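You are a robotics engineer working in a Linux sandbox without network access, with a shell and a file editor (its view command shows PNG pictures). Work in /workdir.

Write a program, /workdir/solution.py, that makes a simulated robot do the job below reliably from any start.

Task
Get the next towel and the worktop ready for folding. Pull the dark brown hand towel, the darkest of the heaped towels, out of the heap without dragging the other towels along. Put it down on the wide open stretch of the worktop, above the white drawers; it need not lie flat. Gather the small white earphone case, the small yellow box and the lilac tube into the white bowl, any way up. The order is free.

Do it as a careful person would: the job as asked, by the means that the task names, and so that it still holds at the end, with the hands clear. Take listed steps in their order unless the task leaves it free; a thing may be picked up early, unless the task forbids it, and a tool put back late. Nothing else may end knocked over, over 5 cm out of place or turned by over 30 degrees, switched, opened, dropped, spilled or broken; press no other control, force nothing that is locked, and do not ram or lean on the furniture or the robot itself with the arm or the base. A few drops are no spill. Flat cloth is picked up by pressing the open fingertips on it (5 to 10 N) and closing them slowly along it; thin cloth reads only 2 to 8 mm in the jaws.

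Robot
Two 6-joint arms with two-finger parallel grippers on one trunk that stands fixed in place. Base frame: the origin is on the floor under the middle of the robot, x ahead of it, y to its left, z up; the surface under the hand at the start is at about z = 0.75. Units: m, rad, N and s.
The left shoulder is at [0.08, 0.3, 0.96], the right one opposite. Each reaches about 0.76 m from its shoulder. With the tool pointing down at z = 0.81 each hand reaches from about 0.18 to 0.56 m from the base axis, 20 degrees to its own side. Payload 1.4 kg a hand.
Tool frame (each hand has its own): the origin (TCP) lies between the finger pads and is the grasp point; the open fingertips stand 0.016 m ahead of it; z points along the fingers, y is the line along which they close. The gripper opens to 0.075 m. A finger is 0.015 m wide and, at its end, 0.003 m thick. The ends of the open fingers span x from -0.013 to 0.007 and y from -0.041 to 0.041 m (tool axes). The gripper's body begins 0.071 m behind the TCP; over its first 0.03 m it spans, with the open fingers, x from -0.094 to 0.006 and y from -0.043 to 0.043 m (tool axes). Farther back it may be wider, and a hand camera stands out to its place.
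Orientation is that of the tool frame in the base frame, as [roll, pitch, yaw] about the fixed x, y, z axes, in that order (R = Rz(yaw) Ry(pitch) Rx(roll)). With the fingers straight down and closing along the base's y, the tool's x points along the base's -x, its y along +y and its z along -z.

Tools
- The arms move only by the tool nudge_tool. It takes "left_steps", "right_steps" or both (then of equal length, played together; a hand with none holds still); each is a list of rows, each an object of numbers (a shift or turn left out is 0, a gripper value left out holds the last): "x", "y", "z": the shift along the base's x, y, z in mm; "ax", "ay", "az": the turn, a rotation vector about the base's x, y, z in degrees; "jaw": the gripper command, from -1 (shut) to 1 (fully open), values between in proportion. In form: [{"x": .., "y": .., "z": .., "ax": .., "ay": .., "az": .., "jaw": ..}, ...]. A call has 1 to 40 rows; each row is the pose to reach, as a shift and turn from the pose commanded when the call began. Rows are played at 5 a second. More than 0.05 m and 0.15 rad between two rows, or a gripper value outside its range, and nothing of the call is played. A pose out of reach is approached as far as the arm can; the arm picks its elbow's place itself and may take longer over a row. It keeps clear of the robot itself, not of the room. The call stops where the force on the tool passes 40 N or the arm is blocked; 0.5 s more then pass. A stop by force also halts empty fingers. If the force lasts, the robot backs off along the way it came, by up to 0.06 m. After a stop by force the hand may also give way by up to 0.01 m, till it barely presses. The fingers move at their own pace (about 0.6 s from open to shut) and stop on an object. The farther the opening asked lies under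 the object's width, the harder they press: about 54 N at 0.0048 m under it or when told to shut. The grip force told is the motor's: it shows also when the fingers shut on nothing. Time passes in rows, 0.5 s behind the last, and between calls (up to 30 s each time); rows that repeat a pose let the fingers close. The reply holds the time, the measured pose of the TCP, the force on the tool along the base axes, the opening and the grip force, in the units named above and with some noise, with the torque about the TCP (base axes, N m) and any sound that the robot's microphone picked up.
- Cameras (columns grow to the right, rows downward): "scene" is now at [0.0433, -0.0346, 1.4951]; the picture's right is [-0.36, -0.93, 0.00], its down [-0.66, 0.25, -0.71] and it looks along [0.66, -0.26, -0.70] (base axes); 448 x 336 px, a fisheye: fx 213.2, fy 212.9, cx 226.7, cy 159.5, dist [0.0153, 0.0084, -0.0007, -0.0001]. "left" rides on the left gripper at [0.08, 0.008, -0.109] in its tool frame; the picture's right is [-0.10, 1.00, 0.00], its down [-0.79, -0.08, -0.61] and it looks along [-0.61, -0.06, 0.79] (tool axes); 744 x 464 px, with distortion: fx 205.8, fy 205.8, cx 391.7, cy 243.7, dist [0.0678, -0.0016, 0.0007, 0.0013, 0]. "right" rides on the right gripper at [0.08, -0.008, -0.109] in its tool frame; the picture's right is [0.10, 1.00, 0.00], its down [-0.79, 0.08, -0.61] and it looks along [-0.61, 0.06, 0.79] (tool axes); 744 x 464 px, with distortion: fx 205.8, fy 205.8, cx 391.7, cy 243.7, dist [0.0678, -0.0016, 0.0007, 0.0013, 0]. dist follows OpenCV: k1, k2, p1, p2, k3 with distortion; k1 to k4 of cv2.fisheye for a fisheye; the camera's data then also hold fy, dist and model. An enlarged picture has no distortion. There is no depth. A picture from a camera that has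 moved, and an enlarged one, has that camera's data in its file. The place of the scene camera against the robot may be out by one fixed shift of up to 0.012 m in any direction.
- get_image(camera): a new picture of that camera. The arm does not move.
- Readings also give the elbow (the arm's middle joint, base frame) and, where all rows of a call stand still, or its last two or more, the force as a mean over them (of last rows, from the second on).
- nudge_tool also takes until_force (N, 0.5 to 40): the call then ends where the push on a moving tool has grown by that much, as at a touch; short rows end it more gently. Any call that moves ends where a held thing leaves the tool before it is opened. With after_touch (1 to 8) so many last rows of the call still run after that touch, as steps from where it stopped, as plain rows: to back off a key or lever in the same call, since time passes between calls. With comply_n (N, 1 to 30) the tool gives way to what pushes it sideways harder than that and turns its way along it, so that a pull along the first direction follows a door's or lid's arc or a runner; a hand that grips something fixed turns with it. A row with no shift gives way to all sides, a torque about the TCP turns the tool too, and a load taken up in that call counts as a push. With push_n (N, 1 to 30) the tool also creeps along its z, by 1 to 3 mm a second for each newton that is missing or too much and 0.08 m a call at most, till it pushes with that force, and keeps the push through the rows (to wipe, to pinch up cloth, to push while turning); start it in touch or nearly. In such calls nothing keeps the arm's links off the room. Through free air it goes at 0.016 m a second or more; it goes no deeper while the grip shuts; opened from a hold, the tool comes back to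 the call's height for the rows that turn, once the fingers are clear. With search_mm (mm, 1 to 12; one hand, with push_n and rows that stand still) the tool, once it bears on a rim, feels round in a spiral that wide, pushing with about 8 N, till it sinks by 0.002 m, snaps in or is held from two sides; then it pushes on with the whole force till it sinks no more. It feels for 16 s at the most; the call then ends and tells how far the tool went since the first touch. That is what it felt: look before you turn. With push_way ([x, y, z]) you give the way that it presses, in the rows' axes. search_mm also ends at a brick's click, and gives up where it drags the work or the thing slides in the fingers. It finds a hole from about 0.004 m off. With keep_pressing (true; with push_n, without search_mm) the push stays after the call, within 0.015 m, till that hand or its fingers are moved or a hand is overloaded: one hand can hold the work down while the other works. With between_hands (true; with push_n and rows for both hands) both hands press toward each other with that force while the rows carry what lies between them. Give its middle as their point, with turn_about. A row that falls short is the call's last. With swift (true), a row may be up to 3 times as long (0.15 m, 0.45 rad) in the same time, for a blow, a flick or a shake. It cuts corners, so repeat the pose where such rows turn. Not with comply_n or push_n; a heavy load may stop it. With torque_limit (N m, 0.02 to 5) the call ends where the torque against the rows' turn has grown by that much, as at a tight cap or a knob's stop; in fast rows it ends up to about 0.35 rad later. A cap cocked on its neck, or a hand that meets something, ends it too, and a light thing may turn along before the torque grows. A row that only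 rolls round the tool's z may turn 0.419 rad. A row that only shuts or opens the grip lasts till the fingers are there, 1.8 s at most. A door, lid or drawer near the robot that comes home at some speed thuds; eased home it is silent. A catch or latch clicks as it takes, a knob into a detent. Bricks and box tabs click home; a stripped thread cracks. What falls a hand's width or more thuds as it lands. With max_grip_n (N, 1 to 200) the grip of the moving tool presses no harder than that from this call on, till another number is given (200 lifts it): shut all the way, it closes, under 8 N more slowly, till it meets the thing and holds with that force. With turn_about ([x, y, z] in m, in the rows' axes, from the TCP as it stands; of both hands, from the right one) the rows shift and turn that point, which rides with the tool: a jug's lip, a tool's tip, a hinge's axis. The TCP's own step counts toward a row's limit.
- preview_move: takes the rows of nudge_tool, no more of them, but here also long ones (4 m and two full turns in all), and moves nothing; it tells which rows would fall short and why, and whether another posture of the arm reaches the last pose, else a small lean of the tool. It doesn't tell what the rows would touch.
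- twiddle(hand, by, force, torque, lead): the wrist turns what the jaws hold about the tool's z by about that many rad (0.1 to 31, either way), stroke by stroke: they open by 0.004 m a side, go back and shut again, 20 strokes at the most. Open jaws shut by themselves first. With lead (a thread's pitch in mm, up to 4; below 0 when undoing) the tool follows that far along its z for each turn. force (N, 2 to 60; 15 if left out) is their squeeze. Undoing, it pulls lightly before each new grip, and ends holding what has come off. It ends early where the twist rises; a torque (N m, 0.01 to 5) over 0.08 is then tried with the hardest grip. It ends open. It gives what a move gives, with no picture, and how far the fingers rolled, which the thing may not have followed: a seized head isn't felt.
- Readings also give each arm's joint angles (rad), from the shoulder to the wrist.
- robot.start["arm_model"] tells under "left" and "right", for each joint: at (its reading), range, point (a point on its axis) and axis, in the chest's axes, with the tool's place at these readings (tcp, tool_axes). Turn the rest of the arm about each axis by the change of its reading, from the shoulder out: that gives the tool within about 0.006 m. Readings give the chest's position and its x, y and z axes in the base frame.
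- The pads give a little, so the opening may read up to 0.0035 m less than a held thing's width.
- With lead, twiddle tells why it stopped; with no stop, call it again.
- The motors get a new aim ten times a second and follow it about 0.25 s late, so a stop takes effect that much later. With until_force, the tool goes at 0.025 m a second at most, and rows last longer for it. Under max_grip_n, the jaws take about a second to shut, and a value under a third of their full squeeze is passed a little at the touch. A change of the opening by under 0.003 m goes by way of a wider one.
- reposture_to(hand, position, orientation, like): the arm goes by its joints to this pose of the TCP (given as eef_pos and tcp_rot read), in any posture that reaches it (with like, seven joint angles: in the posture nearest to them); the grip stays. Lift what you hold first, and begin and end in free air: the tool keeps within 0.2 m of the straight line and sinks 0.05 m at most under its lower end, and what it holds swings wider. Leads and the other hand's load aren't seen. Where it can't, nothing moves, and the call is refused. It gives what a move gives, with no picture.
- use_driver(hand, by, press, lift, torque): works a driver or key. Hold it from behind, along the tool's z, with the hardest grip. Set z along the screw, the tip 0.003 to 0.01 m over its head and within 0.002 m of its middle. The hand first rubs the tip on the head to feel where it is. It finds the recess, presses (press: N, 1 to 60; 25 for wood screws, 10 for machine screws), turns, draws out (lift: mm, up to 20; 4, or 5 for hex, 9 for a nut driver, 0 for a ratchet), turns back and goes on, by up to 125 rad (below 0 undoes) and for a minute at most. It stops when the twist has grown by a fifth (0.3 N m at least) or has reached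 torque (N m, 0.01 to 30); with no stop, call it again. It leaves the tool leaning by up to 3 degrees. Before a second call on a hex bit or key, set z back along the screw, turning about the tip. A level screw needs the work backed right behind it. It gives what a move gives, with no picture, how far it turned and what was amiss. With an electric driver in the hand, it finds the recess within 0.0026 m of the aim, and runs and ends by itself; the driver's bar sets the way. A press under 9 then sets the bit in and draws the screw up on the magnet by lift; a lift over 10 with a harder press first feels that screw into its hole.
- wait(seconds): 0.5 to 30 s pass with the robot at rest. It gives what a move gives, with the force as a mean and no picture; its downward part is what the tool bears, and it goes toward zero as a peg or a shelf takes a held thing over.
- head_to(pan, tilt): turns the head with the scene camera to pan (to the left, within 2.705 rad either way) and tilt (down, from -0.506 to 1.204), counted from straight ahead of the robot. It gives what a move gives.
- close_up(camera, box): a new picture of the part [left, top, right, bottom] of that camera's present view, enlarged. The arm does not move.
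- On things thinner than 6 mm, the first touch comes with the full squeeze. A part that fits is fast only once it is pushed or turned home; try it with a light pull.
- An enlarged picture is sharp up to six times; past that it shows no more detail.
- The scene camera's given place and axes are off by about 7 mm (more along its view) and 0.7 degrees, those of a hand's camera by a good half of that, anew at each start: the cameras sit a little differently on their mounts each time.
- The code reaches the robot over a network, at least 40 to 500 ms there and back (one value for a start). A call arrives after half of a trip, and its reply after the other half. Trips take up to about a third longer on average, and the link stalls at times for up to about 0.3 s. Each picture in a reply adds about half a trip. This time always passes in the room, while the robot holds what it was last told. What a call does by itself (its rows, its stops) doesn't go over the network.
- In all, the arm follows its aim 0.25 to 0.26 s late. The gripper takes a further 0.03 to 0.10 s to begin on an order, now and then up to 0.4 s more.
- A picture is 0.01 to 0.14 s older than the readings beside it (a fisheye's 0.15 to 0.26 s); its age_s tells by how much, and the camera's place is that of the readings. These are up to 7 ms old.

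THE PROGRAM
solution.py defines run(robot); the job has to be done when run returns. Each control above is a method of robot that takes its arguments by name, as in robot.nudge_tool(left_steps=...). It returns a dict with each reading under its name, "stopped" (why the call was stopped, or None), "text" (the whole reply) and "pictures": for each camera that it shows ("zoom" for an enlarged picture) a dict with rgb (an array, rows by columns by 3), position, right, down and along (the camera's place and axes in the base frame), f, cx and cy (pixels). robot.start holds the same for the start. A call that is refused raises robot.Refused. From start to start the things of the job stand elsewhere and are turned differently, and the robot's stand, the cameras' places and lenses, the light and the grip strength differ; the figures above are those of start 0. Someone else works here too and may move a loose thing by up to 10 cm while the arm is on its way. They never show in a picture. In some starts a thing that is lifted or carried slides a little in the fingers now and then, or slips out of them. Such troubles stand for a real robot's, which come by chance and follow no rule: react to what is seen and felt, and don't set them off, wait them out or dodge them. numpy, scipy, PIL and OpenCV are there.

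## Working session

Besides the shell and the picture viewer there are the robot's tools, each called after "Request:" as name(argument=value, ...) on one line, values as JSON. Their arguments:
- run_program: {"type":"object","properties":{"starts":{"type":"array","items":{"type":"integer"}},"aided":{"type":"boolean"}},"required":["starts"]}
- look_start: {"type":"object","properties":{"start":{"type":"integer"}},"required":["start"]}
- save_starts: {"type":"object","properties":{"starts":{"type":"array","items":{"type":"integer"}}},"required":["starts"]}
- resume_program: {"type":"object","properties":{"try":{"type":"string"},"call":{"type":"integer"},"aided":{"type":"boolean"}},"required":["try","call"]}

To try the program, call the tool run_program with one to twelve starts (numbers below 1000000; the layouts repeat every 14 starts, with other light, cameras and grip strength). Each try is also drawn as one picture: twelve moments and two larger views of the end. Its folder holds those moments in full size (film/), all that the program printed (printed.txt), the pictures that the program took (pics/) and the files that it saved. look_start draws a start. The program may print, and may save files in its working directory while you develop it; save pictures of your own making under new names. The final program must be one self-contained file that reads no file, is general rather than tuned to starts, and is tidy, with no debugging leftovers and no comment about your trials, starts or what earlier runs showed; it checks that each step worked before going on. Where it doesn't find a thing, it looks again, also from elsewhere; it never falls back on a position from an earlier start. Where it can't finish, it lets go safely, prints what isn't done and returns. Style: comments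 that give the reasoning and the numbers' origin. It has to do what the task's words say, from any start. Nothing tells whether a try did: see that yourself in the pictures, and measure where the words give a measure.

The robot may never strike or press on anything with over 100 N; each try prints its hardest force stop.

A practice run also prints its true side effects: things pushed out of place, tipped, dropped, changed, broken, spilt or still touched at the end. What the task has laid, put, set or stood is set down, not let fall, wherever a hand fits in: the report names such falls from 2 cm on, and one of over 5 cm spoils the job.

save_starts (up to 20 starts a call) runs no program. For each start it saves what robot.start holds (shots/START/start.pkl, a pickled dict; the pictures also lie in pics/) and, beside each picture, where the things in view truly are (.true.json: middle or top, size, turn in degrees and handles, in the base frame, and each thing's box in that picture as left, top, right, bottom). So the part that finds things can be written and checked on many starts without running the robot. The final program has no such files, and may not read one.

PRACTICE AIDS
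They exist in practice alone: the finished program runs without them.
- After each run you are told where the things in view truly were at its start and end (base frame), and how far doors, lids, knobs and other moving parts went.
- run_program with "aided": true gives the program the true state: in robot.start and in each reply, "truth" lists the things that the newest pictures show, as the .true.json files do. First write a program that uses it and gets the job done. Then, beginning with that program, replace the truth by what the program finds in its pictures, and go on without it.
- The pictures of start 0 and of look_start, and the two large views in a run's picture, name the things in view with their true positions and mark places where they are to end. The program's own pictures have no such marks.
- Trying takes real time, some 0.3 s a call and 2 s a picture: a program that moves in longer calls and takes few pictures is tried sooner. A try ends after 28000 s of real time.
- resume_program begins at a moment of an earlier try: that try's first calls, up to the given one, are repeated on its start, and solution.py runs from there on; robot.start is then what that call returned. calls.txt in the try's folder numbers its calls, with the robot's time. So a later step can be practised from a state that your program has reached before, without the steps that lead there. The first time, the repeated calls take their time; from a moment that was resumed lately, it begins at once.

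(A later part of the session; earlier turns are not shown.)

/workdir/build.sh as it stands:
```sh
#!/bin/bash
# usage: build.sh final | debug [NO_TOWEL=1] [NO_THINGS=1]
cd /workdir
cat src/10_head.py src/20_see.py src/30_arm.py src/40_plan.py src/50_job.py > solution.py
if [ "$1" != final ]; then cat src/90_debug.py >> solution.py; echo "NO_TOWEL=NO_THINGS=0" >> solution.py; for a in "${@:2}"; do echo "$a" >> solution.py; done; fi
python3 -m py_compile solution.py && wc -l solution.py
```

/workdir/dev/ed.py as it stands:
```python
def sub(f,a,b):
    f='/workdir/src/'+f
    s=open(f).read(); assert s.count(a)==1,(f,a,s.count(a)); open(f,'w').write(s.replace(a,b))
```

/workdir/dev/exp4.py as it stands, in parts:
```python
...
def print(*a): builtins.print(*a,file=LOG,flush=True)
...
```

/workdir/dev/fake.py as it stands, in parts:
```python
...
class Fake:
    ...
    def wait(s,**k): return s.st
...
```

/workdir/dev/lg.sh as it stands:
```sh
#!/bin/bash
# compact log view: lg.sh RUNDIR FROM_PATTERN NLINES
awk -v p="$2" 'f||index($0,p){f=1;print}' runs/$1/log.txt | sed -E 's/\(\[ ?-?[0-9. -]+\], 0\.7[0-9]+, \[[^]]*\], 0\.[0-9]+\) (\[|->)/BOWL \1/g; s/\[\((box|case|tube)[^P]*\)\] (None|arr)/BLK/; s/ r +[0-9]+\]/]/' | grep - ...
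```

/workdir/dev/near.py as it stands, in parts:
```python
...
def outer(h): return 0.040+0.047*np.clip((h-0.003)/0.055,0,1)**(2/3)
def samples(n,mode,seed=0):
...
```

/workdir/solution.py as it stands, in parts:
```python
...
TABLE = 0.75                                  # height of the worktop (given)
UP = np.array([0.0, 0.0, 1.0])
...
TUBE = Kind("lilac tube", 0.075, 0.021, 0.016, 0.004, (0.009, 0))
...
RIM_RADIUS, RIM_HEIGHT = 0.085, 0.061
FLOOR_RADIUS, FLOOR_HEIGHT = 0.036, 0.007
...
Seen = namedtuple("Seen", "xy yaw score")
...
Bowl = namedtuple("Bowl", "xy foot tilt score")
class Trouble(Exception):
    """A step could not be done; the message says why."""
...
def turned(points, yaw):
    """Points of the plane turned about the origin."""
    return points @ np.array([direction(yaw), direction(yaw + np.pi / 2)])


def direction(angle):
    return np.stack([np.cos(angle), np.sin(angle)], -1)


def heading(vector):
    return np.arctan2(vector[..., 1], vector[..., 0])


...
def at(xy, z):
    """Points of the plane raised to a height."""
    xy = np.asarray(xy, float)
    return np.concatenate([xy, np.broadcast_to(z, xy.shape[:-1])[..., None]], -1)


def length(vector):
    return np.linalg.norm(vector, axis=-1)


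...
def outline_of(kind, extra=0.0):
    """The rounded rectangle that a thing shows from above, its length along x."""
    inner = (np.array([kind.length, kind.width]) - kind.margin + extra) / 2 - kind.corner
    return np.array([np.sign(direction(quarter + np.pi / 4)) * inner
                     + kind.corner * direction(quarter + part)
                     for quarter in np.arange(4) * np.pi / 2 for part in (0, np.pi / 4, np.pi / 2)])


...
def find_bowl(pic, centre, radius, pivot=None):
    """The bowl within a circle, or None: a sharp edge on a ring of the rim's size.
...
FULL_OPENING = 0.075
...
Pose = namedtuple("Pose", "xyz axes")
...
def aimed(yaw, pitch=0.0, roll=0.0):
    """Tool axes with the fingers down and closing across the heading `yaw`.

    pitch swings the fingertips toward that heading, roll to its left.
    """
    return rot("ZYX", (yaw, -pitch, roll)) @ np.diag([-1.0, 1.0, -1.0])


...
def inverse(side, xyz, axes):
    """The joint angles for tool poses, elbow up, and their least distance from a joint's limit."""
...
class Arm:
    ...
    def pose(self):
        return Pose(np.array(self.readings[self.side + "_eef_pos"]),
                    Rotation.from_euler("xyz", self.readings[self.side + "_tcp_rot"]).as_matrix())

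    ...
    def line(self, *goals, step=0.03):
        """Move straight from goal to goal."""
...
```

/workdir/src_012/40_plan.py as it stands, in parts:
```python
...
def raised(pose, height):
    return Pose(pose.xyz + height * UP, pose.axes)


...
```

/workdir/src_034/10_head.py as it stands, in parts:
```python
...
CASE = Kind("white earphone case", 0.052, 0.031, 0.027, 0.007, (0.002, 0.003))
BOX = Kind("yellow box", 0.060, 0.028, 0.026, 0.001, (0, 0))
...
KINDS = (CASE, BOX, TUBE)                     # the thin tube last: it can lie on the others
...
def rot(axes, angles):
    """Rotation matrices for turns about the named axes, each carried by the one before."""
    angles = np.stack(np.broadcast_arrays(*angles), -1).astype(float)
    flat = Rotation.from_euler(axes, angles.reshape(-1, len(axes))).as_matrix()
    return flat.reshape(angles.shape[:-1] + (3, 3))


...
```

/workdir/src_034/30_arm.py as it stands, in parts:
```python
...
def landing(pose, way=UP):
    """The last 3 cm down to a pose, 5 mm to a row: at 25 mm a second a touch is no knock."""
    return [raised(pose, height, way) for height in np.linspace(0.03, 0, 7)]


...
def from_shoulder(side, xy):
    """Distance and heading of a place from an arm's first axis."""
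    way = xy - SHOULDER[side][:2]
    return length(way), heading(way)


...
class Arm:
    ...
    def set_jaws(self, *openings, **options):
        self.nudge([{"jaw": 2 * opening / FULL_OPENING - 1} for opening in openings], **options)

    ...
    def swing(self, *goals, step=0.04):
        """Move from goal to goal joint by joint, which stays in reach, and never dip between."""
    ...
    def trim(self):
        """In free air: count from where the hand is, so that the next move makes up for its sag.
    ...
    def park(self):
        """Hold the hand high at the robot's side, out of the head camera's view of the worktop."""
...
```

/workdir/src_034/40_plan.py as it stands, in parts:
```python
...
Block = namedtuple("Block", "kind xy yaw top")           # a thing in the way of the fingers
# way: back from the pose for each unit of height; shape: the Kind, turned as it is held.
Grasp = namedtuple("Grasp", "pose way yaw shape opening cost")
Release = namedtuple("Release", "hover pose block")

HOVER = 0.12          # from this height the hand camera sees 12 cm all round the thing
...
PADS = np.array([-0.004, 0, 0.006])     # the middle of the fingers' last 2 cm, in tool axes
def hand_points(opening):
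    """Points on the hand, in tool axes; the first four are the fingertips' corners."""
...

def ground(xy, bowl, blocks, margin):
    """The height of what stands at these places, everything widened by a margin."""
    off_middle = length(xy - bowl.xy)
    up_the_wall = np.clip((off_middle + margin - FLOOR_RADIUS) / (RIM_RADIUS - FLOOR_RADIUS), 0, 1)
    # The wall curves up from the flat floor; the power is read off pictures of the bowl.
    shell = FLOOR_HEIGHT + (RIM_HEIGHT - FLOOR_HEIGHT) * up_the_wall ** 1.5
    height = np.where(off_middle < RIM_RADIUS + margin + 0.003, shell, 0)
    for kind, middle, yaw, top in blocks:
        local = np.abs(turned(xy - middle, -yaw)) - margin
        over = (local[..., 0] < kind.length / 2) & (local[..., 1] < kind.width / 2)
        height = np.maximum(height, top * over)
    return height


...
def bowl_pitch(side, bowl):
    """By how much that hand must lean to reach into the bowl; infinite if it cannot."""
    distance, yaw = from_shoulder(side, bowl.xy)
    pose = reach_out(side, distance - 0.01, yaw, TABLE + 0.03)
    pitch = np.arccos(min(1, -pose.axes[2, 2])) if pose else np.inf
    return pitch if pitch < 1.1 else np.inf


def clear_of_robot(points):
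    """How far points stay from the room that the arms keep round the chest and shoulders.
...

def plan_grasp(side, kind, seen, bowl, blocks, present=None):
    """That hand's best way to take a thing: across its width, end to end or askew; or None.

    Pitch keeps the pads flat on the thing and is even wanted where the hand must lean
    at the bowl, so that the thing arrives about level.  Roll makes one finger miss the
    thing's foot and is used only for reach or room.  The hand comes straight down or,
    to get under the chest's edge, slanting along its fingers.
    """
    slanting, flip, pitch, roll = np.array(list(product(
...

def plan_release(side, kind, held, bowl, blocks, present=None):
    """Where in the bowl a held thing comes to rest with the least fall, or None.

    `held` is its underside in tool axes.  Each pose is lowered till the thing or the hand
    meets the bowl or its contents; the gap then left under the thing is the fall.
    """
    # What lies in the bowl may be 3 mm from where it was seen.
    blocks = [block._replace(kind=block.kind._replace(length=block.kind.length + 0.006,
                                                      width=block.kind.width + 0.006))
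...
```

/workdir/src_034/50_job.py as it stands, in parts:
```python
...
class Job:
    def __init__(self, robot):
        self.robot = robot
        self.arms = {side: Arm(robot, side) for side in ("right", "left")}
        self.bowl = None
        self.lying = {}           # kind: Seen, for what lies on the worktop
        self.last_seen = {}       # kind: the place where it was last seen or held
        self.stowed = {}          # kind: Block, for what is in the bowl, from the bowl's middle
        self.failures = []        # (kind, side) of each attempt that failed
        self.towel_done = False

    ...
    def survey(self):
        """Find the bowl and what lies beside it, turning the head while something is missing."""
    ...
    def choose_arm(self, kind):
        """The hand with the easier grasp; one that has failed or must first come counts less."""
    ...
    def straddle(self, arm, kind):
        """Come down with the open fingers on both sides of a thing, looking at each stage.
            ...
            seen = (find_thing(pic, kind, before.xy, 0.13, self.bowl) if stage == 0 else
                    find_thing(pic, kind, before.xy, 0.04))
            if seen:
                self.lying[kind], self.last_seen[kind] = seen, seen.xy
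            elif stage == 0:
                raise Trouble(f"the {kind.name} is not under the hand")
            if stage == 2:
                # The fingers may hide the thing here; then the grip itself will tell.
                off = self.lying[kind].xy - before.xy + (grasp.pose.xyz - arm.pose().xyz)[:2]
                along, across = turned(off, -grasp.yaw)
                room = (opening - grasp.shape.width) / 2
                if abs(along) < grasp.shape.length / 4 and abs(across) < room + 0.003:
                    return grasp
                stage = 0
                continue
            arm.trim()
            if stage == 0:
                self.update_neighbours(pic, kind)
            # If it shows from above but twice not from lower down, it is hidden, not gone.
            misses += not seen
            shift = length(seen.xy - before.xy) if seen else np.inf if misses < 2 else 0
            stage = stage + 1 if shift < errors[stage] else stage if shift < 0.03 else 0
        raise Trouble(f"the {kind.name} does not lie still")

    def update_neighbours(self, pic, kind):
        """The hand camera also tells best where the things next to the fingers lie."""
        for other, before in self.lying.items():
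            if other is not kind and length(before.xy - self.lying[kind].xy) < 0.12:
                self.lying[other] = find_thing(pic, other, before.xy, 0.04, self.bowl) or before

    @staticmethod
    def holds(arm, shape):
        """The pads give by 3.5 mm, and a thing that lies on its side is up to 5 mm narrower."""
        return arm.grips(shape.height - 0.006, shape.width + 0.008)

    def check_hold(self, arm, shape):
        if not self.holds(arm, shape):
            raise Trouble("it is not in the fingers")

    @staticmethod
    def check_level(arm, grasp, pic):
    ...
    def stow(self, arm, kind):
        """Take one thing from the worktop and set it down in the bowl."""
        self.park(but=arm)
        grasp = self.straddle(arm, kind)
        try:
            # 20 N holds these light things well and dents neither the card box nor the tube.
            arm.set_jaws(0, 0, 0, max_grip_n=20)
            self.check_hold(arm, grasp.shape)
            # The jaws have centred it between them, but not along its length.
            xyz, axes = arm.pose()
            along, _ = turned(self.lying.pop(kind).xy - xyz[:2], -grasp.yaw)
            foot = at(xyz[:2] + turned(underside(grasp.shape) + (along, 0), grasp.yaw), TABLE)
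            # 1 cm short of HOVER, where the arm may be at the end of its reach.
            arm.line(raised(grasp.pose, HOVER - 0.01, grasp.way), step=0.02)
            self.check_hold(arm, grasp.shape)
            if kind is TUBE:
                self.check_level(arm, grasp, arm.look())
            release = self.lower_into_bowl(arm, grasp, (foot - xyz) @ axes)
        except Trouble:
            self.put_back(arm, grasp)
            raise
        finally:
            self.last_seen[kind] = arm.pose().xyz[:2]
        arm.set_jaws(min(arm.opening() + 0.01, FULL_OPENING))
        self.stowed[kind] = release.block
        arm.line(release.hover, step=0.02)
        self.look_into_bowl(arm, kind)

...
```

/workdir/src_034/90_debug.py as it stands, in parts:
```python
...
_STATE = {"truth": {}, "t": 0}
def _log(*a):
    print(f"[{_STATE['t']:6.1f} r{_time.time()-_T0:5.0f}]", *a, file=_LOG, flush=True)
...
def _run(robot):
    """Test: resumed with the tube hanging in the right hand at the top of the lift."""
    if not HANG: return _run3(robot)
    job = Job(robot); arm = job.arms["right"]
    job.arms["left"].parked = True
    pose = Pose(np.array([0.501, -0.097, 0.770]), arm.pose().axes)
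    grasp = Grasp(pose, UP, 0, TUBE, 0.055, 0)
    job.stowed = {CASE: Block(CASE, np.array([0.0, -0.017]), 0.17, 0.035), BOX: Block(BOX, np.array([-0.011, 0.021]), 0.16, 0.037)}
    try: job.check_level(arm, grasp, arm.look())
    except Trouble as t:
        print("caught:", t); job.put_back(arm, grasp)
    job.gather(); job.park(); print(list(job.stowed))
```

```bash
cd /workdir; python3 - <<'E'
import sys; sys.path.insert(0,'dev')
from ed import sub
s=open('src/40_plan.py').read()
a=s.index('def plan_grasp'); b=s.index('def plan_release')
new='''def clear_of_bowl(points, bowl):
    """How far points stay from the bowl, taken as full so that no finger goes inside it."""
    height = points[..., 2] - TABLE
    up_the_wall = np.clip(height / RIM_HEIGHT, 0, 1) ** (1 / 1.5)
    # 8 mm are for the wall's thickness and for the error of the bowl's place.
    wall = FLOOR_RADIUS + (RIM_RADIUS - FLOOR_RADIUS) * up_the_wall + 0.008
    return np.maximum(length(points[..., :2] - bowl.xy) - wall, height - RIM_HEIGHT).min(-1)


def holds_on(kind, seen, bowl):
    """The ways to get at a thing: across its width, end to end, askew or on its top."""
    outline = turned(outline_of(kind), seen.yaw)
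    off_rim = length(seen.xy + outline - bowl.xy).min() - RIM_RADIUS
    if off_rim < 0.04:
        # Where no finger fits between it and the bowl, shut fingers can still draw it away.
        ends = seen.xy + np.outer((-1, 1), kind.length / 4 * direction(seen.yaw))
        end = ends[length(ends - bowl.xy).argmax()]
        for yaw in heading(bowl.xy - end) + np.radians((-45, 0, 45, 90)):
            yield Hold(at(end, TABLE + kind.height), yaw, kind, 0, 0.007, 0.5)
    if off_rim < 0.008:         # lifted from under the rim, it would tip the bowl
        return
    # Right at the chest only a hand in line with x fits, however the thing is turned.
    span = np.ptp(outline, axis=0)
    sides = ((kind, 0, 0), (kind._replace(length=kind.width, width=kind.length), np.pi / 2, 0.3),
             (kind._replace(length=span[0], width=span[1]), -seen.yaw, 1.2))
    # Room on each side of the thing: 17 mm if there is space, as the aim may be 8 mm off.
    rooms = ((0.017, 0.0), (0.011, 0.15), (0.007, 0.4))
    for (shape, turn, bulk), (room, worry) in product(sides, rooms):
        if (opening := shape.width + 2 * room) <= FULL_OPENING:
            yield Hold(at(seen.xy, TABLE), seen.yaw + turn, shape, opening, room, bulk + worry)


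def plan_grasp(side, kind, seen, bowl, blocks, present=None):
    """That hand's best way to take hold of a thing, or None.

    Pitch keeps the pads flat on the thing and is even wanted where the hand must lean
    at the bowl, so that the thing arrives about level.  Roll makes one finger miss the
    thing's foot and is used only for reach or room.  The hand comes straight down or,
    to get under the chest's edge or the bowl's rim, slanting along its fingers.
    """
    slanting, flip, pitch, roll = np.array(list(product(
        (0, 1), (0, np.pi), np.radians(range(-40, 31, 10)), np.radians(range(-30, 31, 6))))).T
    lean = bowl_pitch(side, bowl)
    awkward = (0.7 * lean + 0.6 * np.abs(pitch - min(0.6 * lean, 0.35))
               + 0.05 / kind.height * np.abs(roll) + 0.2 * slanting)
    found = []
    for place, yaw, shape, opening, room, worry in holds_on(kind, seen, bowl):
        yaw = yaw + flip
        axes = aimed(yaw, pitch, roll)
        points = hand_points(opening) @ axes.transpose(0, 2, 1)
        # The fingertips, not the TCP, must come down evenly on both sides, and the pads
        # must meet the thing's middle, or it is apt to swing round in them.
        along, across = direction(yaw), direction(yaw + np.pi / 2)
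        aside = (points[:, :4, :2].mean(1) * across).sum(1, keepdims=True) * across
        ahead = ((axes @ PADS)[:, :2] * along).sum(1, keepdims=True) * along
        xyz = place - at(aside + ahead, points[:, :4, 2].min(1))
        points += xyz[:, None]
        clash = (TABLE + tops(points[..., :2], blocks, 0.007) - points[..., 2]).max(1)
        way = at(-(slanting * np.tan(pitch))[:, None] * along, 1)
        path = np.array([points + height * way[:, None] for height in np.linspace(0, HOVER, 9)])
        clear = np.minimum(clear_of_robot(path), clear_of_bowl(path, bowl)).min(0)
        joints, spare = inverse(side, xyz, axes)
        spare = np.minimum(spare, inverse(side, xyz + HOVER * way, axes)[1])
        # Costs are weighed as radians of lean; touching or nearly touching costs most.
        cost = (awkward + worry + 60 * (np.maximum(clash, 0) + np.maximum(0.015 - clear, 0))
                + 0.1 * np.abs(joints[:, 5]) + 2 * np.maximum(0.15 - spare, 0))
        if present is not None:     # a change of plan costs a new look
            cost += 0.8 * Rotation.from_matrix(axes @ present.T).magnitude()
        cost[(spare < 0.03) | (clear < 0)] = np.inf
        i = cost.argmin()
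        found.append(Grasp(Pose(xyz[i], axes[i]), way[i], yaw[i], shape, opening, room, cost[i]))
    best = min(found, key=lambda grasp: grasp.cost)
    return best if best.cost < np.inf else None


'''
s=s[:a]+new+s[b:]
open('src/40_plan.py','w').write(s)
sub('40_plan.py','''# way: back from the pose for each unit of height; shape: the Kind, turned as it is held.
Grasp = namedtuple("Grasp", "pose way yaw shape opening cost")
''','''# place: of the fingertips; shape: the Kind, turned as it is held; room: for an error sideways;
# way: back from the pose for each unit of height.  With no opening, the tips press on its top.
Hold = namedtuple("Hold", "place yaw shape opening room cost")
Grasp = namedtuple("Grasp", "pose way yaw shape opening room cost")
''')
sub('40_plan.py','''def ground(xy, bowl, blocks, margin):
    """The height of what stands at these places, everything widened by a margin."""
''','''def tops(xy, blocks, margin):
    """The height of the things that lie at these places, each widened by a margin."""
    height = np.zeros(xy.shape[:-1])
    for kind, middle, yaw, top in blocks:
        local = np.abs(turned(xy - middle, -yaw)) - margin
        over = (local[..., 0] < kind.length / 2) & (local[..., 1] < kind.width / 2)
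        height = np.maximum(height, top * over)
    return height


def ground(xy, bowl, blocks, margin):
    """The same, with the inside of the bowl."""
''')
sub('40_plan.py','''    height = np.where(off_middle < RIM_RADIUS + margin + 0.003, shell, 0)
    for kind, middle, yaw, top in blocks:
        local = np.abs(turned(xy - middle, -yaw)) - margin
        over = (local[..., 0] < kind.length / 2) & (local[..., 1] < kind.width / 2)
        height = np.maximum(height, top * over)
    return height
''','''    return np.maximum(shell * (off_middle < RIM_RADIUS + margin + 0.003), tops(xy, blocks, margin))
''')

sub('50_job.py','''        self.last_seen = {}       # kind: the place where it was last seen or held
''','''        self.first_seen = {}      # kind: the place where it lay at first
        self.last_seen = {}       # kind: the place where it was last seen or held
''')
sub('50_job.py','''                off = self.lying[kind].xy - before.xy + (grasp.pose.xyz - arm.pose().xyz)[:2]
                along, across = turned(off, -grasp.yaw)
                room = (opening - grasp.shape.width) / 2
                if abs(along) < grasp.shape.length / 4 and abs(across) < room + 0.003:
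                    return grasp
''','''                short = grasp.pose.xyz - arm.pose().xyz
                if short[2] < -0.02:        # on the worktop, it stays up to 16 mm over its aim
                    raise Trouble("something holds the hand up")
                along, across = turned(self.lying[kind].xy - before.xy + short[:2], -grasp.yaw)
                if abs(along) < grasp.shape.length / 4 and abs(across) < grasp.room + 0.003:
                    return grasp
''')
sub('50_job.py','''                self.update_neighbours(pic, kind)
''','''                self.update_neighbours(arm, pic, kind)
''')
sub('50_job.py','''    def update_neighbours(self, pic, kind):
        """The hand camera also tells best where the things next to the fingers lie."""
''','''    def update_neighbours(self, arm, pic, kind):
        """The hand camera also tells best where the things next to the fingers lie."""
        if length(self.bowl.xy - self.lying[kind].xy) < RIM_RADIUS + 0.08:
            self.bowl = find_bowl(pic, self.bowl.xy, 0.12, arm.pose().xyz) or self.bowl
''')
sub('50_job.py','''    @staticmethod
    def holds(arm, shape):
''','''    def get_round(self, arm, kind):
        """Straddle a thing, first drawing it 7 cm away if it lies too close to the bowl.

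        The way leads out from the bowl and toward where it lay at first, which is open worktop.
        """
        first = self.first_seen.setdefault(kind, self.lying[kind].xy)
        for _ in range(3):
            grasp = self.straddle(arm, kind)
            if grasp.opening:
                return grasp
            seen = self.lying[kind]
            out = heading(seen.xy - self.bowl.xy)
            bend = np.clip(heading(turned(first - self.bowl.xy, -out)), -0.8, 0.8)
            shift = 0.07 * direction(out + bend)
            # Commanded 8 mm under its top, the soft arm presses with about 4 N.
            xyz, axes = raised(grasp.pose, -0.008)
            arm.line(Pose(xyz, axes), Pose(xyz + at(shift, 0), axes), step=0.008)
            self.lying[kind] = seen._replace(xy=seen.xy + shift)
        raise Trouble("it does not come away from the bowl")

    @staticmethod
    def holds(arm, shape):
''')
sub('50_job.py','''        grasp = self.straddle(arm, kind)
        try:
''','''        grasp = self.get_round(arm, kind)
        try:
''')
sub('90_debug.py','Grasp(pose, UP, 0, TUBE, 0.055, 0)','Grasp(pose, UP, 0, TUBE, 0.055, 0.017, 0)')
E
./build.sh final; cat > dev/near2.py <<'E'
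import sys; sys.path.insert(0,'dev'); sys.path.insert(0,'.')
import near, numpy as np, time
import solution as N
O=near.S
def desc(g):
    if g is None: return 'none'
    z=g.pose.axes[:,2]; p=np.degrees(np.arctan2(z[:2]@N.direction(g.yaw),-z[2])); r=np.degrees(np.arcsin(z[:2]@N.direction(g.yaw+np.pi/2)))
    return f"{'/' if abs(g.way[:2]).max()>0 else '|'}{p:3.0f},{r:3.0f},{g.opening*1000:2.0f} {g.cost:.2f}"
K={'earphone':'CASE','yellow pl':'BOX','lilac hand':'TUBE'}
rng=np.random.default_rng(0); diff=0;n=0; t=time.time()
for i,T in enumerate(near.L):
    for w,k in K.items():
        xy=T[w][0]; b=T['white bowl'][0]
        if N.length(xy-b)>0.2: continue
        for yaw in np.radians(range(0,180,30)):
            r=[]
            for M in (O,N):
                gs=[M.plan_grasp(s,getattr(M,k),M.Seen(xy,yaw,1),M.Bowl(b,.75,0,1),[]) for s in ('right','left')]
                g=min((g for g in gs if g),key=lambda g:g.cost); r.append(desc(g))
            n+=1
            if r[0][:-4]!=r[1][:-4]: diff+=1; print(i,k,round(np.degrees(yaw)),r, 'true yaw',T[w][1])
print(diff,n,time.time()-t)
for mode in ('mover','round'):
    sm,_=near.samples(100,mode); res=[]
    for b,k,xy,yaw,nr in sm:
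        k={x.name:x for x in N.KINDS}[k.name]
        gs=[N.plan_grasp(s,k,N.Seen(xy,yaw,1),N.Bowl(b,.75,0,1),[]) for s in ('right','left')]
        g=min((g for g in gs if g),key=lambda g:g.cost,default=None); res.append(g)
        if g is None: print('  none',k.name,b,round(N.length(xy-b),3),round(np.degrees(N.heading(xy-b))),round(nr,3))
    print(mode,'none',sum(g is None for g in res),'drag',sum(g is not None and g.opening==0 for g in res),'cost',np.percentile([g.cost for g in res if g],[10,50,90]))
    print([desc(g) for g in res[:24]])
E
time python3 dev/near2.py
```

```text
1359 solution.py
4 BOX 0 ['|  0,  0,62 0.06', '|  0, 12,62 0.48'] true yaw 79.0
4 BOX 150 ['|  0,  0,62 0.01', '|-10,  6,62 0.32'] true yaw 79.0
8 BOX 0 ['| 20,  0,62 0.31', '| 30,  0,62 0.56'] true yaw -139.0
8 BOX 30 ['| 10,  0,62 0.18', '|  0,  0,62 0.22'] true yaw -139.0
8 BOX 90 ['|  0,  6,62 0.33', '| -0, 12,62 0.52'] true yaw -139.0
8 BOX 120 ['| 10,  0,50 0.29', '| 10, 12,50 0.69'] true yaw -139.0
8 BOX 150 ['| 10,  0,50 0.30', '| 10,  0, 0 0.63'] true yaw -139.0
9 BOX 0 ['|  0,  0,62 0.24', '| 10,  0,62 0.24'] true yaw -117.0
11 BOX 60 ['|  0,  0,62 0.14', '| 10,  0,62 0.17'] true yaw 58.0
9 60 11.50175666809082
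  none yellow box [ 0.482 -0.004] 0.084 -154 0.067
  none yellow box [0.481 0.03 ] 0.087 -101 0.073
  none yellow box [0.34  0.253] 0.082 -105 0.067
mover none 3 drag 91 cost [0.556 0.753 1.479]
['| 10,  0, 0 0.66', '| 20, -0, 0 0.77', '| 20,  0, 0 1.34', '|  0, 12, 0 1.89', '| 10,  0, 0 0.71', '| 10,  0, 0 1.48', '|  0,  0, 0 1.38', '|  0,  6, 0 0.81', '| 10,  0, 0 0.73', '| 10, -0, 0 0.72', '| 10,  0, 0 0.65', '| 20,  0, 0 1.31', '/-20, -0,65 0.60', '|  0,  0, 0 0.53', '| 10,  0, 0 0.64', '| 10,  0, 0 0.70', '|  0,  0, 0 0.60', '|  0,  0, 0 0.94', '|  0,  0, 0 0.60', '|  0,  0, 0 0.51', '| 10,  0, 0 0.74', '| 10,  0, 0 0.78', '|  0,  0, 0 0.57', '| 10,  0, 0 0.67']
  none lilac tube [0.494 0.083] 0.072 -67 0.061
  none lilac tube [ 0.482 -0.004] 0.074 135 0.06
  none yellow box [0.556 0.002] 0.112 -20 0.082
  none lilac tube [0.506 0.062] 0.093 -40 0.081
  none lilac tube [ 0.643 -0.007] 0.1 33 0.065
  none lilac tube [0.53  0.065] 0.078 -179 0.063
  none lilac tube [0.53  0.065] 0.076 171 0.065
  none yellow box [0.556 0.002] 0.086 -48 0.07
  none lilac tube [ 0.547 -0.043] 0.084 30 0.073
  none lilac tube [ 0.643 -0.007] 0.097 66 0.087
  none yellow box [0.508 0.107] 0.085 -129 0.071
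round none 11 drag 84 cost [0.601 1.056 2.188]
['none', '| 20,  0, 0 1.02', '| 20,  0, 0 0.88', '/-10, -0,65 0.53', '| 30, -0,62 0.54', 'none', '/-10, -0, 0 1.16', '| 30,  0, 0 0.95', '/ 30,  0, 0 1.27', '| 10,  0, 0 0.84', '| 10,  0, 0 0.77', '/ 30,  0, 0 1.86', '| 20,  0, 0 0.94', '| 30,  0, 0 0.89', 'none', '| 20,  0, 0 0.85', '|  0,  0, 0 0.95', '| 20,  0, 0 1.65', '| 30,  0, 0 0.85', '/-20, -6, 0 2.19', '| 10,  0, 0 0.64', '/ 30,  6, 0 1.39', '| 20,  0, 0 0.77', '| 30,  6, 0 1.10']
real	0m43.496s
user	0m36.038s
sys	0m7.439s
```

```bash
cd /workdir; python3 - <<'E'
import sys; sys.path.insert(0,'dev')
from ed import sub
sub('40_plan.py','''    # 8 mm are for the wall's thickness and for the error of the bowl's place.
    wall = FLOOR_RADIUS + (RIM_RADIUS - FLOOR_RADIUS) * up_the_wall + 0.008
''','''    wall = FLOOR_RADIUS + (RIM_RADIUS - FLOOR_RADIUS) * up_the_wall + 0.003     # 3 mm thick
''')
sub('40_plan.py','''        clear = np.minimum(clear_of_robot(path), clear_of_bowl(path, bowl)).min(0)
''','''        # The bowl's place is known better than the robot's bounds: 10 mm do there, not 15.
        clear = np.minimum(clear_of_robot(path), 1.5 * clear_of_bowl(path, bowl)).min(0)
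''')
E
./build.sh final; time python3 dev/near2.py
```

```text
1359 solution.py
4 BOX 0 ['|  0,  0,62 0.06', '|  0,  0,50 0.21'] true yaw 79.0
8 BOX 0 ['| 20,  0,62 0.31', '| 30,  0,62 0.42'] true yaw -139.0
8 BOX 120 ['| 10,  0,50 0.29', '| 10,  6,62 0.48'] true yaw -139.0
8 BOX 150 ['| 10,  0,50 0.30', '| 10,  6,62 0.46'] true yaw -139.0
4 60 12.530997037887573
  none yellow box [0.34  0.253] 0.082 -105 0.067
mover none 1 drag 88 cost [0.507 0.682 1.069]
['|  0,  0, 0 0.66', '| 20, -0, 0 0.77', '| 10,  6, 0 0.91', '/-30, -0, 0 1.58', '| 10,  0, 0 0.68', '| 10,  0, 0 1.01', '|  0,  6, 0 0.86', '|  0,  0, 0 0.61', '| 10,  0, 0 0.73', '| 10, -0, 0 0.72', '|  0,  0, 0 0.62', '| 20,  0, 0 0.93', '/-10, -0,65 0.50', '|  0,  0, 0 0.53', '|  0,  0, 0 0.61', '| 10,  0, 0 0.70', '|  0,  0, 0 0.53', '|  0,  0, 0 0.58', '|  0,  0, 0 0.60', '|  0,  0, 0 0.51', '| 10,  0, 0 0.74', '| 10,  0, 0 0.69', '|  0,  0, 0 0.50', '| 30,  6,62 0.65']
  none lilac tube [0.494 0.083] 0.072 -67 0.061
  none lilac tube [ 0.482 -0.004] 0.074 135 0.06
  none yellow box [0.556 0.002] 0.112 -20 0.082
  none lilac tube [0.506 0.062] 0.093 -40 0.081
  none lilac tube [ 0.643 -0.007] 0.1 33 0.065
  none lilac tube [0.53  0.065] 0.076 171 0.065
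  none yellow box [0.556 0.002] 0.086 -48 0.07
  none lilac tube [ 0.547 -0.043] 0.084 30 0.073
  none lilac tube [ 0.643 -0.007] 0.097 66 0.087
round none 9 drag 82 cost [0.541 0.865 1.828]
['none', '| 20, -0, 0 0.85', '| 20,  0, 0 0.88', '|  0,  0,65 0.15', '| 20, -0,62 0.44', 'none', '| 20,  0, 0 0.77', '| 30,  0, 0 0.95', '/ 30,  0, 0 1.04', '| 10,  0, 0 0.69', '| 10,  0, 0 0.74', '/ 30, -6, 0 1.33', '| 20,  0, 0 0.87', '| 20,  0, 0 0.87', 'none', '| 10,  0, 0 0.82', '|  0,  0, 0 0.56', '| 20,  0, 0 1.20', '|  0,  0, 0 0.69', '/-20, -6, 0 1.60', '| 10,  0, 0 0.64', '/ 30,  0, 0 1.10', '| 20,  0, 0 0.77', '| 30,  0, 0 0.86']
real	0m42.212s
user	0m35.097s
sys	0m7.213s
```

```bash
cd /workdir; ./build.sh debug NO_TOWEL=1
```

```text
1477 solution.py
```

Request:
resume_program(try="034_start5013", call=41, aided=true)

```text
start 5013: the program ran to its end; ended at 163 s after 92 calls; force stops 0; side effects: none; picture: runs/035_start5013/film.png
truly, at the start (base frame, m): dark brown hand towel middle [0.38, -0.735, 0.763], its own corners [[0.344, -0.887, 0.753], [0.214, -0.615, 0.754], [0.214, -0.685, 0.754], [0.311, -0.89, 0.759]], 27% lying open; folding top top [0.643, -0.276, 0.75], turned -135.0 degrees; white earphone case middle [0.38, -0.197, 0.763], turned 174.0 degrees; white bowl middle [0.556, 0.001, 0.781], turned -138.0 degrees; yellow plaster box middle [0.444, -0.16, 0.763], turned 71.0 degrees; lilac hand cream tube middle [0.329, -0.117, 0.758], turned 102.0 degrees; top white drawer unit drawer middle [0.424, -0.24, 0.639], slid to 0.0 (shut 0.0, open 0.475)
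truly, at the end (base frame, m): dark brown hand towel middle [0.38, -0.735, 0.763], its own corners [[0.344, -0.887, 0.753], [0.214, -0.615, 0.754], [0.214, -0.685, 0.754], [0.311, -0.89, 0.759]], 27% lying open; folding top top [0.643, -0.276, 0.75], turned -135.0 degrees; white earphone case middle [0.556, -0.013, 0.77], turned -158.0 degrees; white bowl middle [0.556, 0.001, 0.781], turned -138.0 degrees; yellow plaster box middle [0.54, 0.019, 0.774], turned 114.0 degrees; lilac hand cream tube middle [0.54, -0.025, 0.792], turned 122.0 degrees; black brush case middle [-0.107, -0.614, 0.788], turned -135.0 degrees; clear box lid middle [-0.166, -0.666, 0.833], turned to -0.0 degrees (shut 0.0, open 100.0); grey make-up box middle [-0.153, -0.659, 0.786], turned -135.0 degrees; slate grey hand towel middle [0.242, -0.699, 0.816], its own corners [[0.383, -0.777, 0.837], [0.122, -0.541, 0.735], [0.051, -0.669, 0.819], [0.264, -0.922, 0.753]], 26% lying open; clear storage box middle [-0.165, -0.667, 0.79], turned -135.0 degrees; dark mauve bath towel middle [0.212, -0.769, 0.792], its own corners [[0.428, -0.809, 0.778], [-0.001, -0.757, 0.753], [0.014, -0.663, 0.808], [0.435, -0.705, 0.849]], 11% lying open; face towel carton middle [-0.206, -0.716, 0.789], turned -135.0 degrees; mauve grey bath towel middle [0.187, -0.852, 0.827], its own corners [[0.443, -0.84, 0.808], [-0.023, -0.706, 0.81], [-0.045, -0.788, 0.808], [0.431, -0.806, 0.881]], 13% lying open; black hair clip middle [-0.116, -0.873, 0.758], turned -151.0 degrees; black lipstick middle [0.099, -0.97, 0.825], turned -35.0 degrees
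truly, parts that move: top white drawer unit drawer slides from 0 (shut) to 475 (open) mm: 0 at the start, 0 to 0 on the way, 0 at the end; clear box lid turns from 0 (shut) to 100 (open) degrees: -0 at the start, -0 to -0 on the way, -0 at the end; second white drawer unit drawer slides from 0 (shut) to 475 (open) mm: -0 at the start, -0 to -0 on the way, -0 at the end; third white drawer unit drawer slides from 0 (shut) to 475 (open) mm: 0 at the start, 0 to 0 on the way, 0 at the end; trolley wheel turns from 0 (shut) to 360 (open) degrees: 0 at the start, 0 to 0 on the way, 0 at the end; trolley castor turns from 0 (shut) to 360 (open) degrees: 0 at the start, 0 to 0 on the way, 0 at the end; right white cupboard door turns from 0 (shut) to 108 (open) degrees: 0 at the start, 0 to 0 on the way, 0 at the end; pale blue case lid turns from 0 (shut) to 100 (open) degrees: -0 at the start, -0 to -0 on the way, -0 at the end
Not done: the brown towel is not on the open worktop
```

```bash
cd /workdir; dev/lg.sh 035_start5013 "plan_grasp" 75; ls runs/035_start5013/pics | grep png | tr '\n' ' '
```

```text
[  68.2] plan_grasp right box ([ 0.471 -0.075], 2.880, 0.933) BOWL BLK -> (P([ 0.453 -0.074  0.793] lean 10 hd 37), [-0. -0.  1.], 0.644, box, 0, 0.007, 0.831)
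[  68.2] plan_grasp left box ([ 0.471 -0.075], 2.880, 0.933) BOWL BLK -> (P([ 0.453 -0.066  0.793] lean 30 hd -53), [-0.  0.  1.], 5.356, box, 0, 0.007, 0.967)
[  73.7] #16 left 16 rows at [0.237 0.448 1.023] w 0.0751 g 0.0 F [4.2, 2.8, 3.4]  
[  73.7] plan_grasp right box ([ 0.471 -0.075], 2.880, 0.933) BOWL BLK -> (P([ 0.453 -0.074  0.793] lean 10 hd 37), [-0. -0.  1.], 0.644, box, 0, 0.007, 0.831)
[  78.2] #17 right 1 rows at [ 0.036 -0.599  1.016] w 0.0 g 0.1 F [-1.3, -1.4, 0.3]  
[  82.9] #19 right 20 rows at [ 0.475 -0.148  0.924] w 0.0 g 0.0 F [-12.0, -3.0, -2.7]  
[  84.0] #21 right 2 rows at [ 0.452 -0.075  0.913] w 0.0 g 0.0 F [-1.1, -0.2, 0.2]  
[  84.0] find_thing pic box [ 0.471 -0.075] 0.130 BOWL -> ([ 0.462 -0.067], 2.775, 0.965)
[  84.0] find_bowl pic [0.561 0.007] 0.120 [ 0.452 -0.075  0.913] -> ([0.549 0.001], 0.758, [ 0.011 -0.019], 0.652)
[  84.0] plan_grasp right box ([ 0.462 -0.067], 2.775, 0.965) BOWL BLK -> (P([ 0.444 -0.064  0.793] lean 10 hd 32), [-0. -0.  1.], 0.552, box, 0, 0.007, 0.840)
[  86.8] #24 right 5 rows at [ 0.445 -0.064  0.852] w 0.0 g 0.1 F [0.2, 0.5, 1.9]  
[  86.8] find_thing pic box [ 0.462 -0.067] 0.040 -> ([ 0.462 -0.068], 2.827, 0.969)
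[  86.8] plan_grasp right box ([ 0.462 -0.068], 2.827, 0.969) BOWL BLK -> (P([ 0.444 -0.066  0.793] lean 10 hd 32), [-0. -0.  1.], 0.563, box, 0, 0.007, 0.777)
[  89.6] #27 right 9 rows at [ 0.445 -0.066  0.797] w 0.0 g 0.0 F [-4.7, -3.3, 1.4]  
[  89.6] find_thing pic box [ 0.462 -0.068] 0.040 -> ([ 0.462 -0.069], 2.775, 0.807)
[  89.6] straddle  right box -> (P([ 0.444 -0.066  0.793] lean 10 hd 32), [-0. -0.  1.], 0.563, box, 0, 0.007, 0.777)
[  92.8] #30 right 11 rows at [ 0.414 -0.1    0.794] w 0.0 g 0.0 F [4.9, 3.2, 3.1]  
[  92.8]       TRUTH yellow plaster box [0.436, -0.107, 0.763] yaw 75.0 tilt 0
[  92.8] plan_grasp right box ([ 0.412 -0.118], 2.775, 0.807) BOWL BLK -> (P([ 0.407 -0.116  0.767] lean 10 hd -21), [-0.  0.  1.], 5.917, box, 0.062, 0.017, 0.348)
[  94.5] #33 right 4 rows at [ 0.373 -0.126  0.88 ] w 0.0 g 0.0 F [0.5, 0.3, -2.4]  
[  94.5]       TRUTH yellow plaster box [0.433, -0.109, 0.763] yaw 75.0 tilt 0
[  95.7] #34 right 1 rows at [ 0.373 -0.126  0.881] w 0.0621 g 0.1 F [-1.1, 0.1, -1.8]  
[  98.0] #36 right 8 rows at [ 0.405 -0.116  0.885] w 0.0621 g 0.0 F [-6.9, -4.5, -1.1]  
[  98.0] find_thing pic box [ 0.412 -0.118] 0.130 BOWL -> ([ 0.437 -0.101], 2.827, 0.969)
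[  98.0] find_bowl pic [0.549 0.001] 0.120 [ 0.405 -0.116  0.885] -> None
[  98.0] find_thing pic tube [ 0.329 -0.116] 0.040 BOWL -> None
[  98.0] plan_grasp right box ([ 0.437 -0.101], 2.827, 0.969) BOWL BLK -> (P([ 0.432 -0.099  0.767] lean 10 hd -18), [-0.  0.  1.], 5.969, box, 0.050, 0.011, 0.625)
[ 100.3] #38 right 1 rows at [ 0.406 -0.116  0.885] w 0.0502 g 0.1 F [0.3, 0.3, 0.2]  
[ 101.2] #40 right 1 rows at [ 0.431 -0.102  0.885] w 0.0502 g 0.1 F [-8.4, -5.4, -2.6]  
[ 101.2] find_thing pic box [ 0.437 -0.101] 0.130 BOWL -> ([ 0.433 -0.098], 2.827, 0.968)
[ 101.2] find_bowl pic [0.549 0.001] 0.120 [ 0.431 -0.102  0.885] -> None
[ 101.2] find_thing pic tube [ 0.329 -0.116] 0.040 BOWL -> None
[ 101.2] plan_grasp right box ([ 0.433 -0.098], 2.827, 0.968) BOWL BLK -> (P([ 0.428 -0.096  0.767] lean 10 hd -18), [-0.  0.  1.], 5.969, box, 0.050, 0.011, 0.520)
[ 104.2] #43 right 5 rows at [ 0.428 -0.096  0.825] w 0.0502 g 0.1 F [-0.3, -0.7, 3.0]  
[ 104.2] find_thing pic box [ 0.433 -0.098] 0.040 -> ([ 0.432 -0.1  ], 2.827, 0.967)
[ 104.2] plan_grasp right box ([ 0.432 -0.1  ], 2.827, 0.967) BOWL BLK -> (P([ 0.427 -0.098  0.767] lean 10 hd -18), [-0.  0.  1.], 5.969, box, 0.050, 0.011, 0.495)
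[ 107.0] #46 right 9 rows at [ 0.428 -0.097  0.77 ] w 0.0502 g 0.1 F [0.0, -0.6, 1.6]  
[ 107.0] find_thing pic box [ 0.432 -0.1  ] 0.040 -> ([ 0.436 -0.104], 2.827, 0.868)
[ 107.0] straddle  right box -> (P([ 0.427 -0.098  0.767] lean 10 hd -18), [-0.  0.  1.], 5.969, box, 0.050, 0.011, 0.495)
[ 110.0] #48 right 3 rows at [ 0.429 -0.096  0.769] w 0.0273 g 15.6 F [2.7, 2.0, 1.7]  
[ 110.0]       TRUTH yellow plaster box [0.435, -0.103, 0.763] yaw 75.0 tilt 1
[ 111.9] #50 right 6 rows at [ 0.424 -0.1    0.865] w 0.0273 g 16.9 F [4.4, 3.4, -1.3]  
[ 111.9]       TRUTH yellow plaster box [0.43, -0.106, 0.858] yaw 75.0 tilt 2
[ 111.9] plan_release right box arr BOWL BLK -> (P([0.515 0.003 0.91 ] lean 24 hd 32), P([0.536 0.016 0.777] lean 24 hd 32), (box, [-0.002  0.022], 0.551, 0.037))
[ 114.6] #52 right 8 rows at [ 0.515 -0.001  0.91 ] w 0.0273 g 16.3 F [-12.2, -9.1, -3.7]  
[ 114.6]       TRUTH yellow plaster box [0.523, -0.003, 0.903] yaw 124.0 tilt 12
[ 114.6] find_bowl pic [0.549 0.001] 0.120 -> ([0.544 0.01 ], 0.756, [ 0.014 -0.03 ], 0.772)
[ 114.6] plan_release right box arr BOWL BLK -> (P([0.51  0.012 0.913] lean 24 hd 33), P([0.531 0.025 0.78 ] lean 24 hd 33), (box, [-0.002  0.022], 0.569, 0.037))
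[ 118.9] #55 right 13 rows at [0.535 0.027 0.801] w 0.0273 g 16.6 F [2.8, 1.5, 5.9]  
[ 118.9]       TRUTH yellow plaster box [0.542, 0.024, 0.795] yaw 124.0 tilt 3
[ 119.7] #56 right 1 rows at [0.534 0.027 0.79 ] w 0.0371 g 0.0 F [7.0, 6.2, 4.0]  
[ 119.7]       TRUTH white earphone case [0.558, -0.016, 0.77] yaw -171.0 tilt 0
[ 119.7]       TRUTH yellow plaster box [0.541, 0.02, 0.775] yaw 115.0 tilt 9
[ 121.8] #58 right 7 rows at [0.508 0.009 0.898] w 0.0371 g 0.2 F [-2.6, -2.6, -3.0]  
[ 121.8]       TRUTH white earphone case [0.556, -0.013, 0.77] yaw -158.0 tilt 0
[ 121.8] find_bowl pic [0.549 0.001] 0.120 [0.508 0.009 0.898] -> ([0.545 0.008], 0.756, [ 0.025 -0.03 ], 0.824)
[ 121.8] find_thing pic case [0.545 0.008] 0.050 BOWL -> ([ 0.545 -0.006], 0.471, 0.901)
[ 121.8] find_thing pic box [0.545 0.008] 0.050 BOWL -> ([0.533 0.029], 0.367, 0.663)
[ 121.8] plan_grasp right tube ([ 0.329 -0.116], 0.209, 0.930) BOWL [] None -> (P([ 0.324 -0.117  0.767] lean 10 hd 12), [-0. -0.  1.], 0.209, tube, 0.055, 0.017, 0.304)
[ 121.8] plan_grasp left tube ([ 0.329 -0.116], 0.209, 0.930) BOWL [] None -> (P([ 0.324 -0.117  0.767] lean 10 hd 12), [-0. -0.  1.], 0.209, tube, 0.055, 0.017, 0.401)
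[ 121.8] plan_grasp right tube ([ 0.329 -0.116], 0.209, 0.930) BOWL [] None -> (P([ 0.324 -0.117  0.767] lean 10 hd 12), [-0. -0.  1.], 0.209, tube, 0.055, 0.017, 0.304)
[ 124.4] #60 right 1 rows at [0.509 0.01  0.9  ] w 0.0551 g 0.1 F [-0.6, -1.5, -1.5]  
[ 126.3] #62 right 6 rows at [ 0.322 -0.116  0.882] w 0.0551 g 0.1 F [6.0, 4.7, -0.3]  
[ 126.3] find_thing pic tube [ 0.329 -0.116] 0.130 BOWL -> ([ 0.324 -0.106], 0.157, 0.937)
[ 126.3] plan_grasp right tube ([ 0.324 -0.106], 0.157, 0.937) BOWL [] arr -> (P([ 0.319 -0.107  0.767] lean 10 hd 9), [-0. -0.  1.], 0.157, tube, 0.055, 0.017, 0.354)
[ 128.3] #65 right 5 rows at [ 0.322 -0.108  0.827] w 0.0551 g 0.0 F [3.3, 1.8, 1.3]  
[ 128.3] find_thing pic tube [ 0.324 -0.106] 0.040 -> ([ 0.322 -0.106], 0.157, 0.935)
[ 128.3] plan_grasp right tube ([ 0.322 -0.106], 0.157, 0.935) BOWL [] arr -> (P([ 0.317 -0.107  0.767] lean 10 hd 9), [-0. -0.  1.], 0.157, tube, 0.055, 0.017, 0.312)
[ 131.2] #68 right 9 rows at [ 0.317 -0.106  0.769] w 0.0551 g 0.0 F [-0.1, -1.2, 3.8]  
[ 131.2] find_thing pic tube [ 0.322 -0.106] 0.040 -> ([ 0.325 -0.107], 0.157, 0.901)
[ 131.2] straddle  right tube -> (P([ 0.317 -0.107  0.767] lean 10 hd 9), [-0. -0.  1.], 0.157, tube, 0.055, 0.017, 0.312)
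[ 135.2] #70 right 3 rows at [ 0.318 -0.104  0.769] w 0.0206 g 16.1 F [-1.6, -0.6, 2.9]  
[ 135.2]       TRUTH lilac hand cream tube [0.328, -0.11, 0.758] yaw 101.0 tilt 2
[ 137.1] #72 right 6 rows at [ 0.313 -0.109  0.867] w 0.0206 g 15.9 F [-0.9, 0.4, -2.1]  
[ 137.1]       TRUTH lilac hand cream tube [0.322, -0.115, 0.856] yaw 101.0 tilt 3
049_right.png 056_zoom.png 059_zoom.png 061_zoom.png 066_left.png 077_right.png 080_right.png 084_right.png 094_right.png 099_right.png 102_right.png 106_right.png 113_right.png 120_right.png 124_right.png 128_right.png 131_right.png 136_right.png 139_right.png 146_right.png 153_zoom.png 156_zoom.png 158_scene.png 
```

```bash
cd /workdir; cat >> src/90_debug.py <<'E'

TUCK = 0
_run4 = _run
def _tuck(robot):
    """Test set-up: lay a thing near the bowl and push it against it."""
    rng = np.random.default_rng(int(robot.start["pictures"]["scene"]["rgb"].sum()) + TUCK)
    kind = KINDS[rng.integers(3)]
    name = {CASE: "white earphone case", BOX: "yellow plaster box", TUBE: "lilac hand cream tube"}[kind]
    job = Job(robot); job.survey(); arm = job.choose_arm(kind); job.park(but=arm)
    bowl = job.bowl.xy
    others = [s.xy for k, s in job.lying.items() if k is not kind]
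    _, outward = from_shoulder(arm.side, bowl)
    home = heading(job.lying[kind].xy - bowl)
    for _ in range(200):
        phi = home + rng.uniform(-0.8, 1.4)
        place = bowl + 0.155 * direction(phi)
        push = Pose(at(bowl + 0.215 * direction(phi), 0.772), aimed(phi + np.pi, 0.55))
        end = Pose(at(bowl + 0.10 * direction(phi), 0.772), push.axes)
        if (min(length(o - bowl - r * direction(phi)) for o in others for r in (0.15, 0.2, 0.24)) > 0.07
                and min(inverse(arm.side, p.xyz + h * UP, p.axes)[1] for p in (push, end) for h in (0, 0.1)) > 0.1
                and from_shoulder(arm.side, place)[0] < 0.56): break
    else: raise Trouble("no place")
    g = job.straddle(arm, kind)
    arm.set_jaws(0, 0, 0, max_grip_n=20)
    arm.line(raised(arm.aim, 0.1))
    yaw = from_shoulder(arm.side, place)[1] + rng.uniform(-1.5, 1.5)
    goal = Pose(at(place, g.pose.xyz[2] + 0.002), rot("Z", (yaw - g.yaw,)) @ g.pose.axes)
    arm.swing(raised(goal, 0.1)); arm.trim(); arm.line(*landing(goal), step=0.015)
    arm.set_jaws(0.045); arm.line(raised(goal, 0.1)); arm.set_jaws(0.018)
    arm.swing(raised(push, 0.08)); arm.trim(); arm.line(push, step=0.015)
    want = rng.uniform(0.068, 0.09)
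    b0 = np.array(_STATE["truth"]["white bowl"][:2])
    for _ in range(16):
        t = next((t for t in arm.readings.get("truth", []) if t["name"] == name), None)
        b = np.array(_STATE["truth"]["white bowl"][:2])
        if t is None or length(b - b0) > 0.003: break
        near = length(np.array(t["centre"][:2]) + turned(outline_of(kind), np.radians(t["yaw"] + 90)) - b).min()
        if near < want + 0.003 or length(arm.aim.xyz[:2] - b) < 0.09: break
        arm.line(Pose(arm.aim.xyz - at(min(0.025, near - want) * direction(phi), 0), push.axes), step=0.008)
    arm.line(raised(arm.aim, 0.11, at(0.7 * direction(phi), 1)))
    job.park()
    robot.start = robot.wait(seconds=0.5); robot.get_image(camera="scene")
    xy = np.array(_STATE["truth"][name][:2]); b = np.array(_STATE["truth"]["white bowl"][:2])
    _log("PLACED ======================================", name, xy)
    print("placed", kind.name, "at %.3f" % length(xy - b), "near %.3f" % near, "phi %.0f" % np.degrees(heading(xy - b) - outward), "bowl", b)
def _run(robot):
    if TUCK:
        try: _tuck(robot)
        except Trouble as t: print("harness:", t); robot.start = robot.wait(seconds=1); return
    _run4(robot)
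E
./build.sh debug NO_TOWEL=1 TUCK=1
```

```text
1528 solution.py
```

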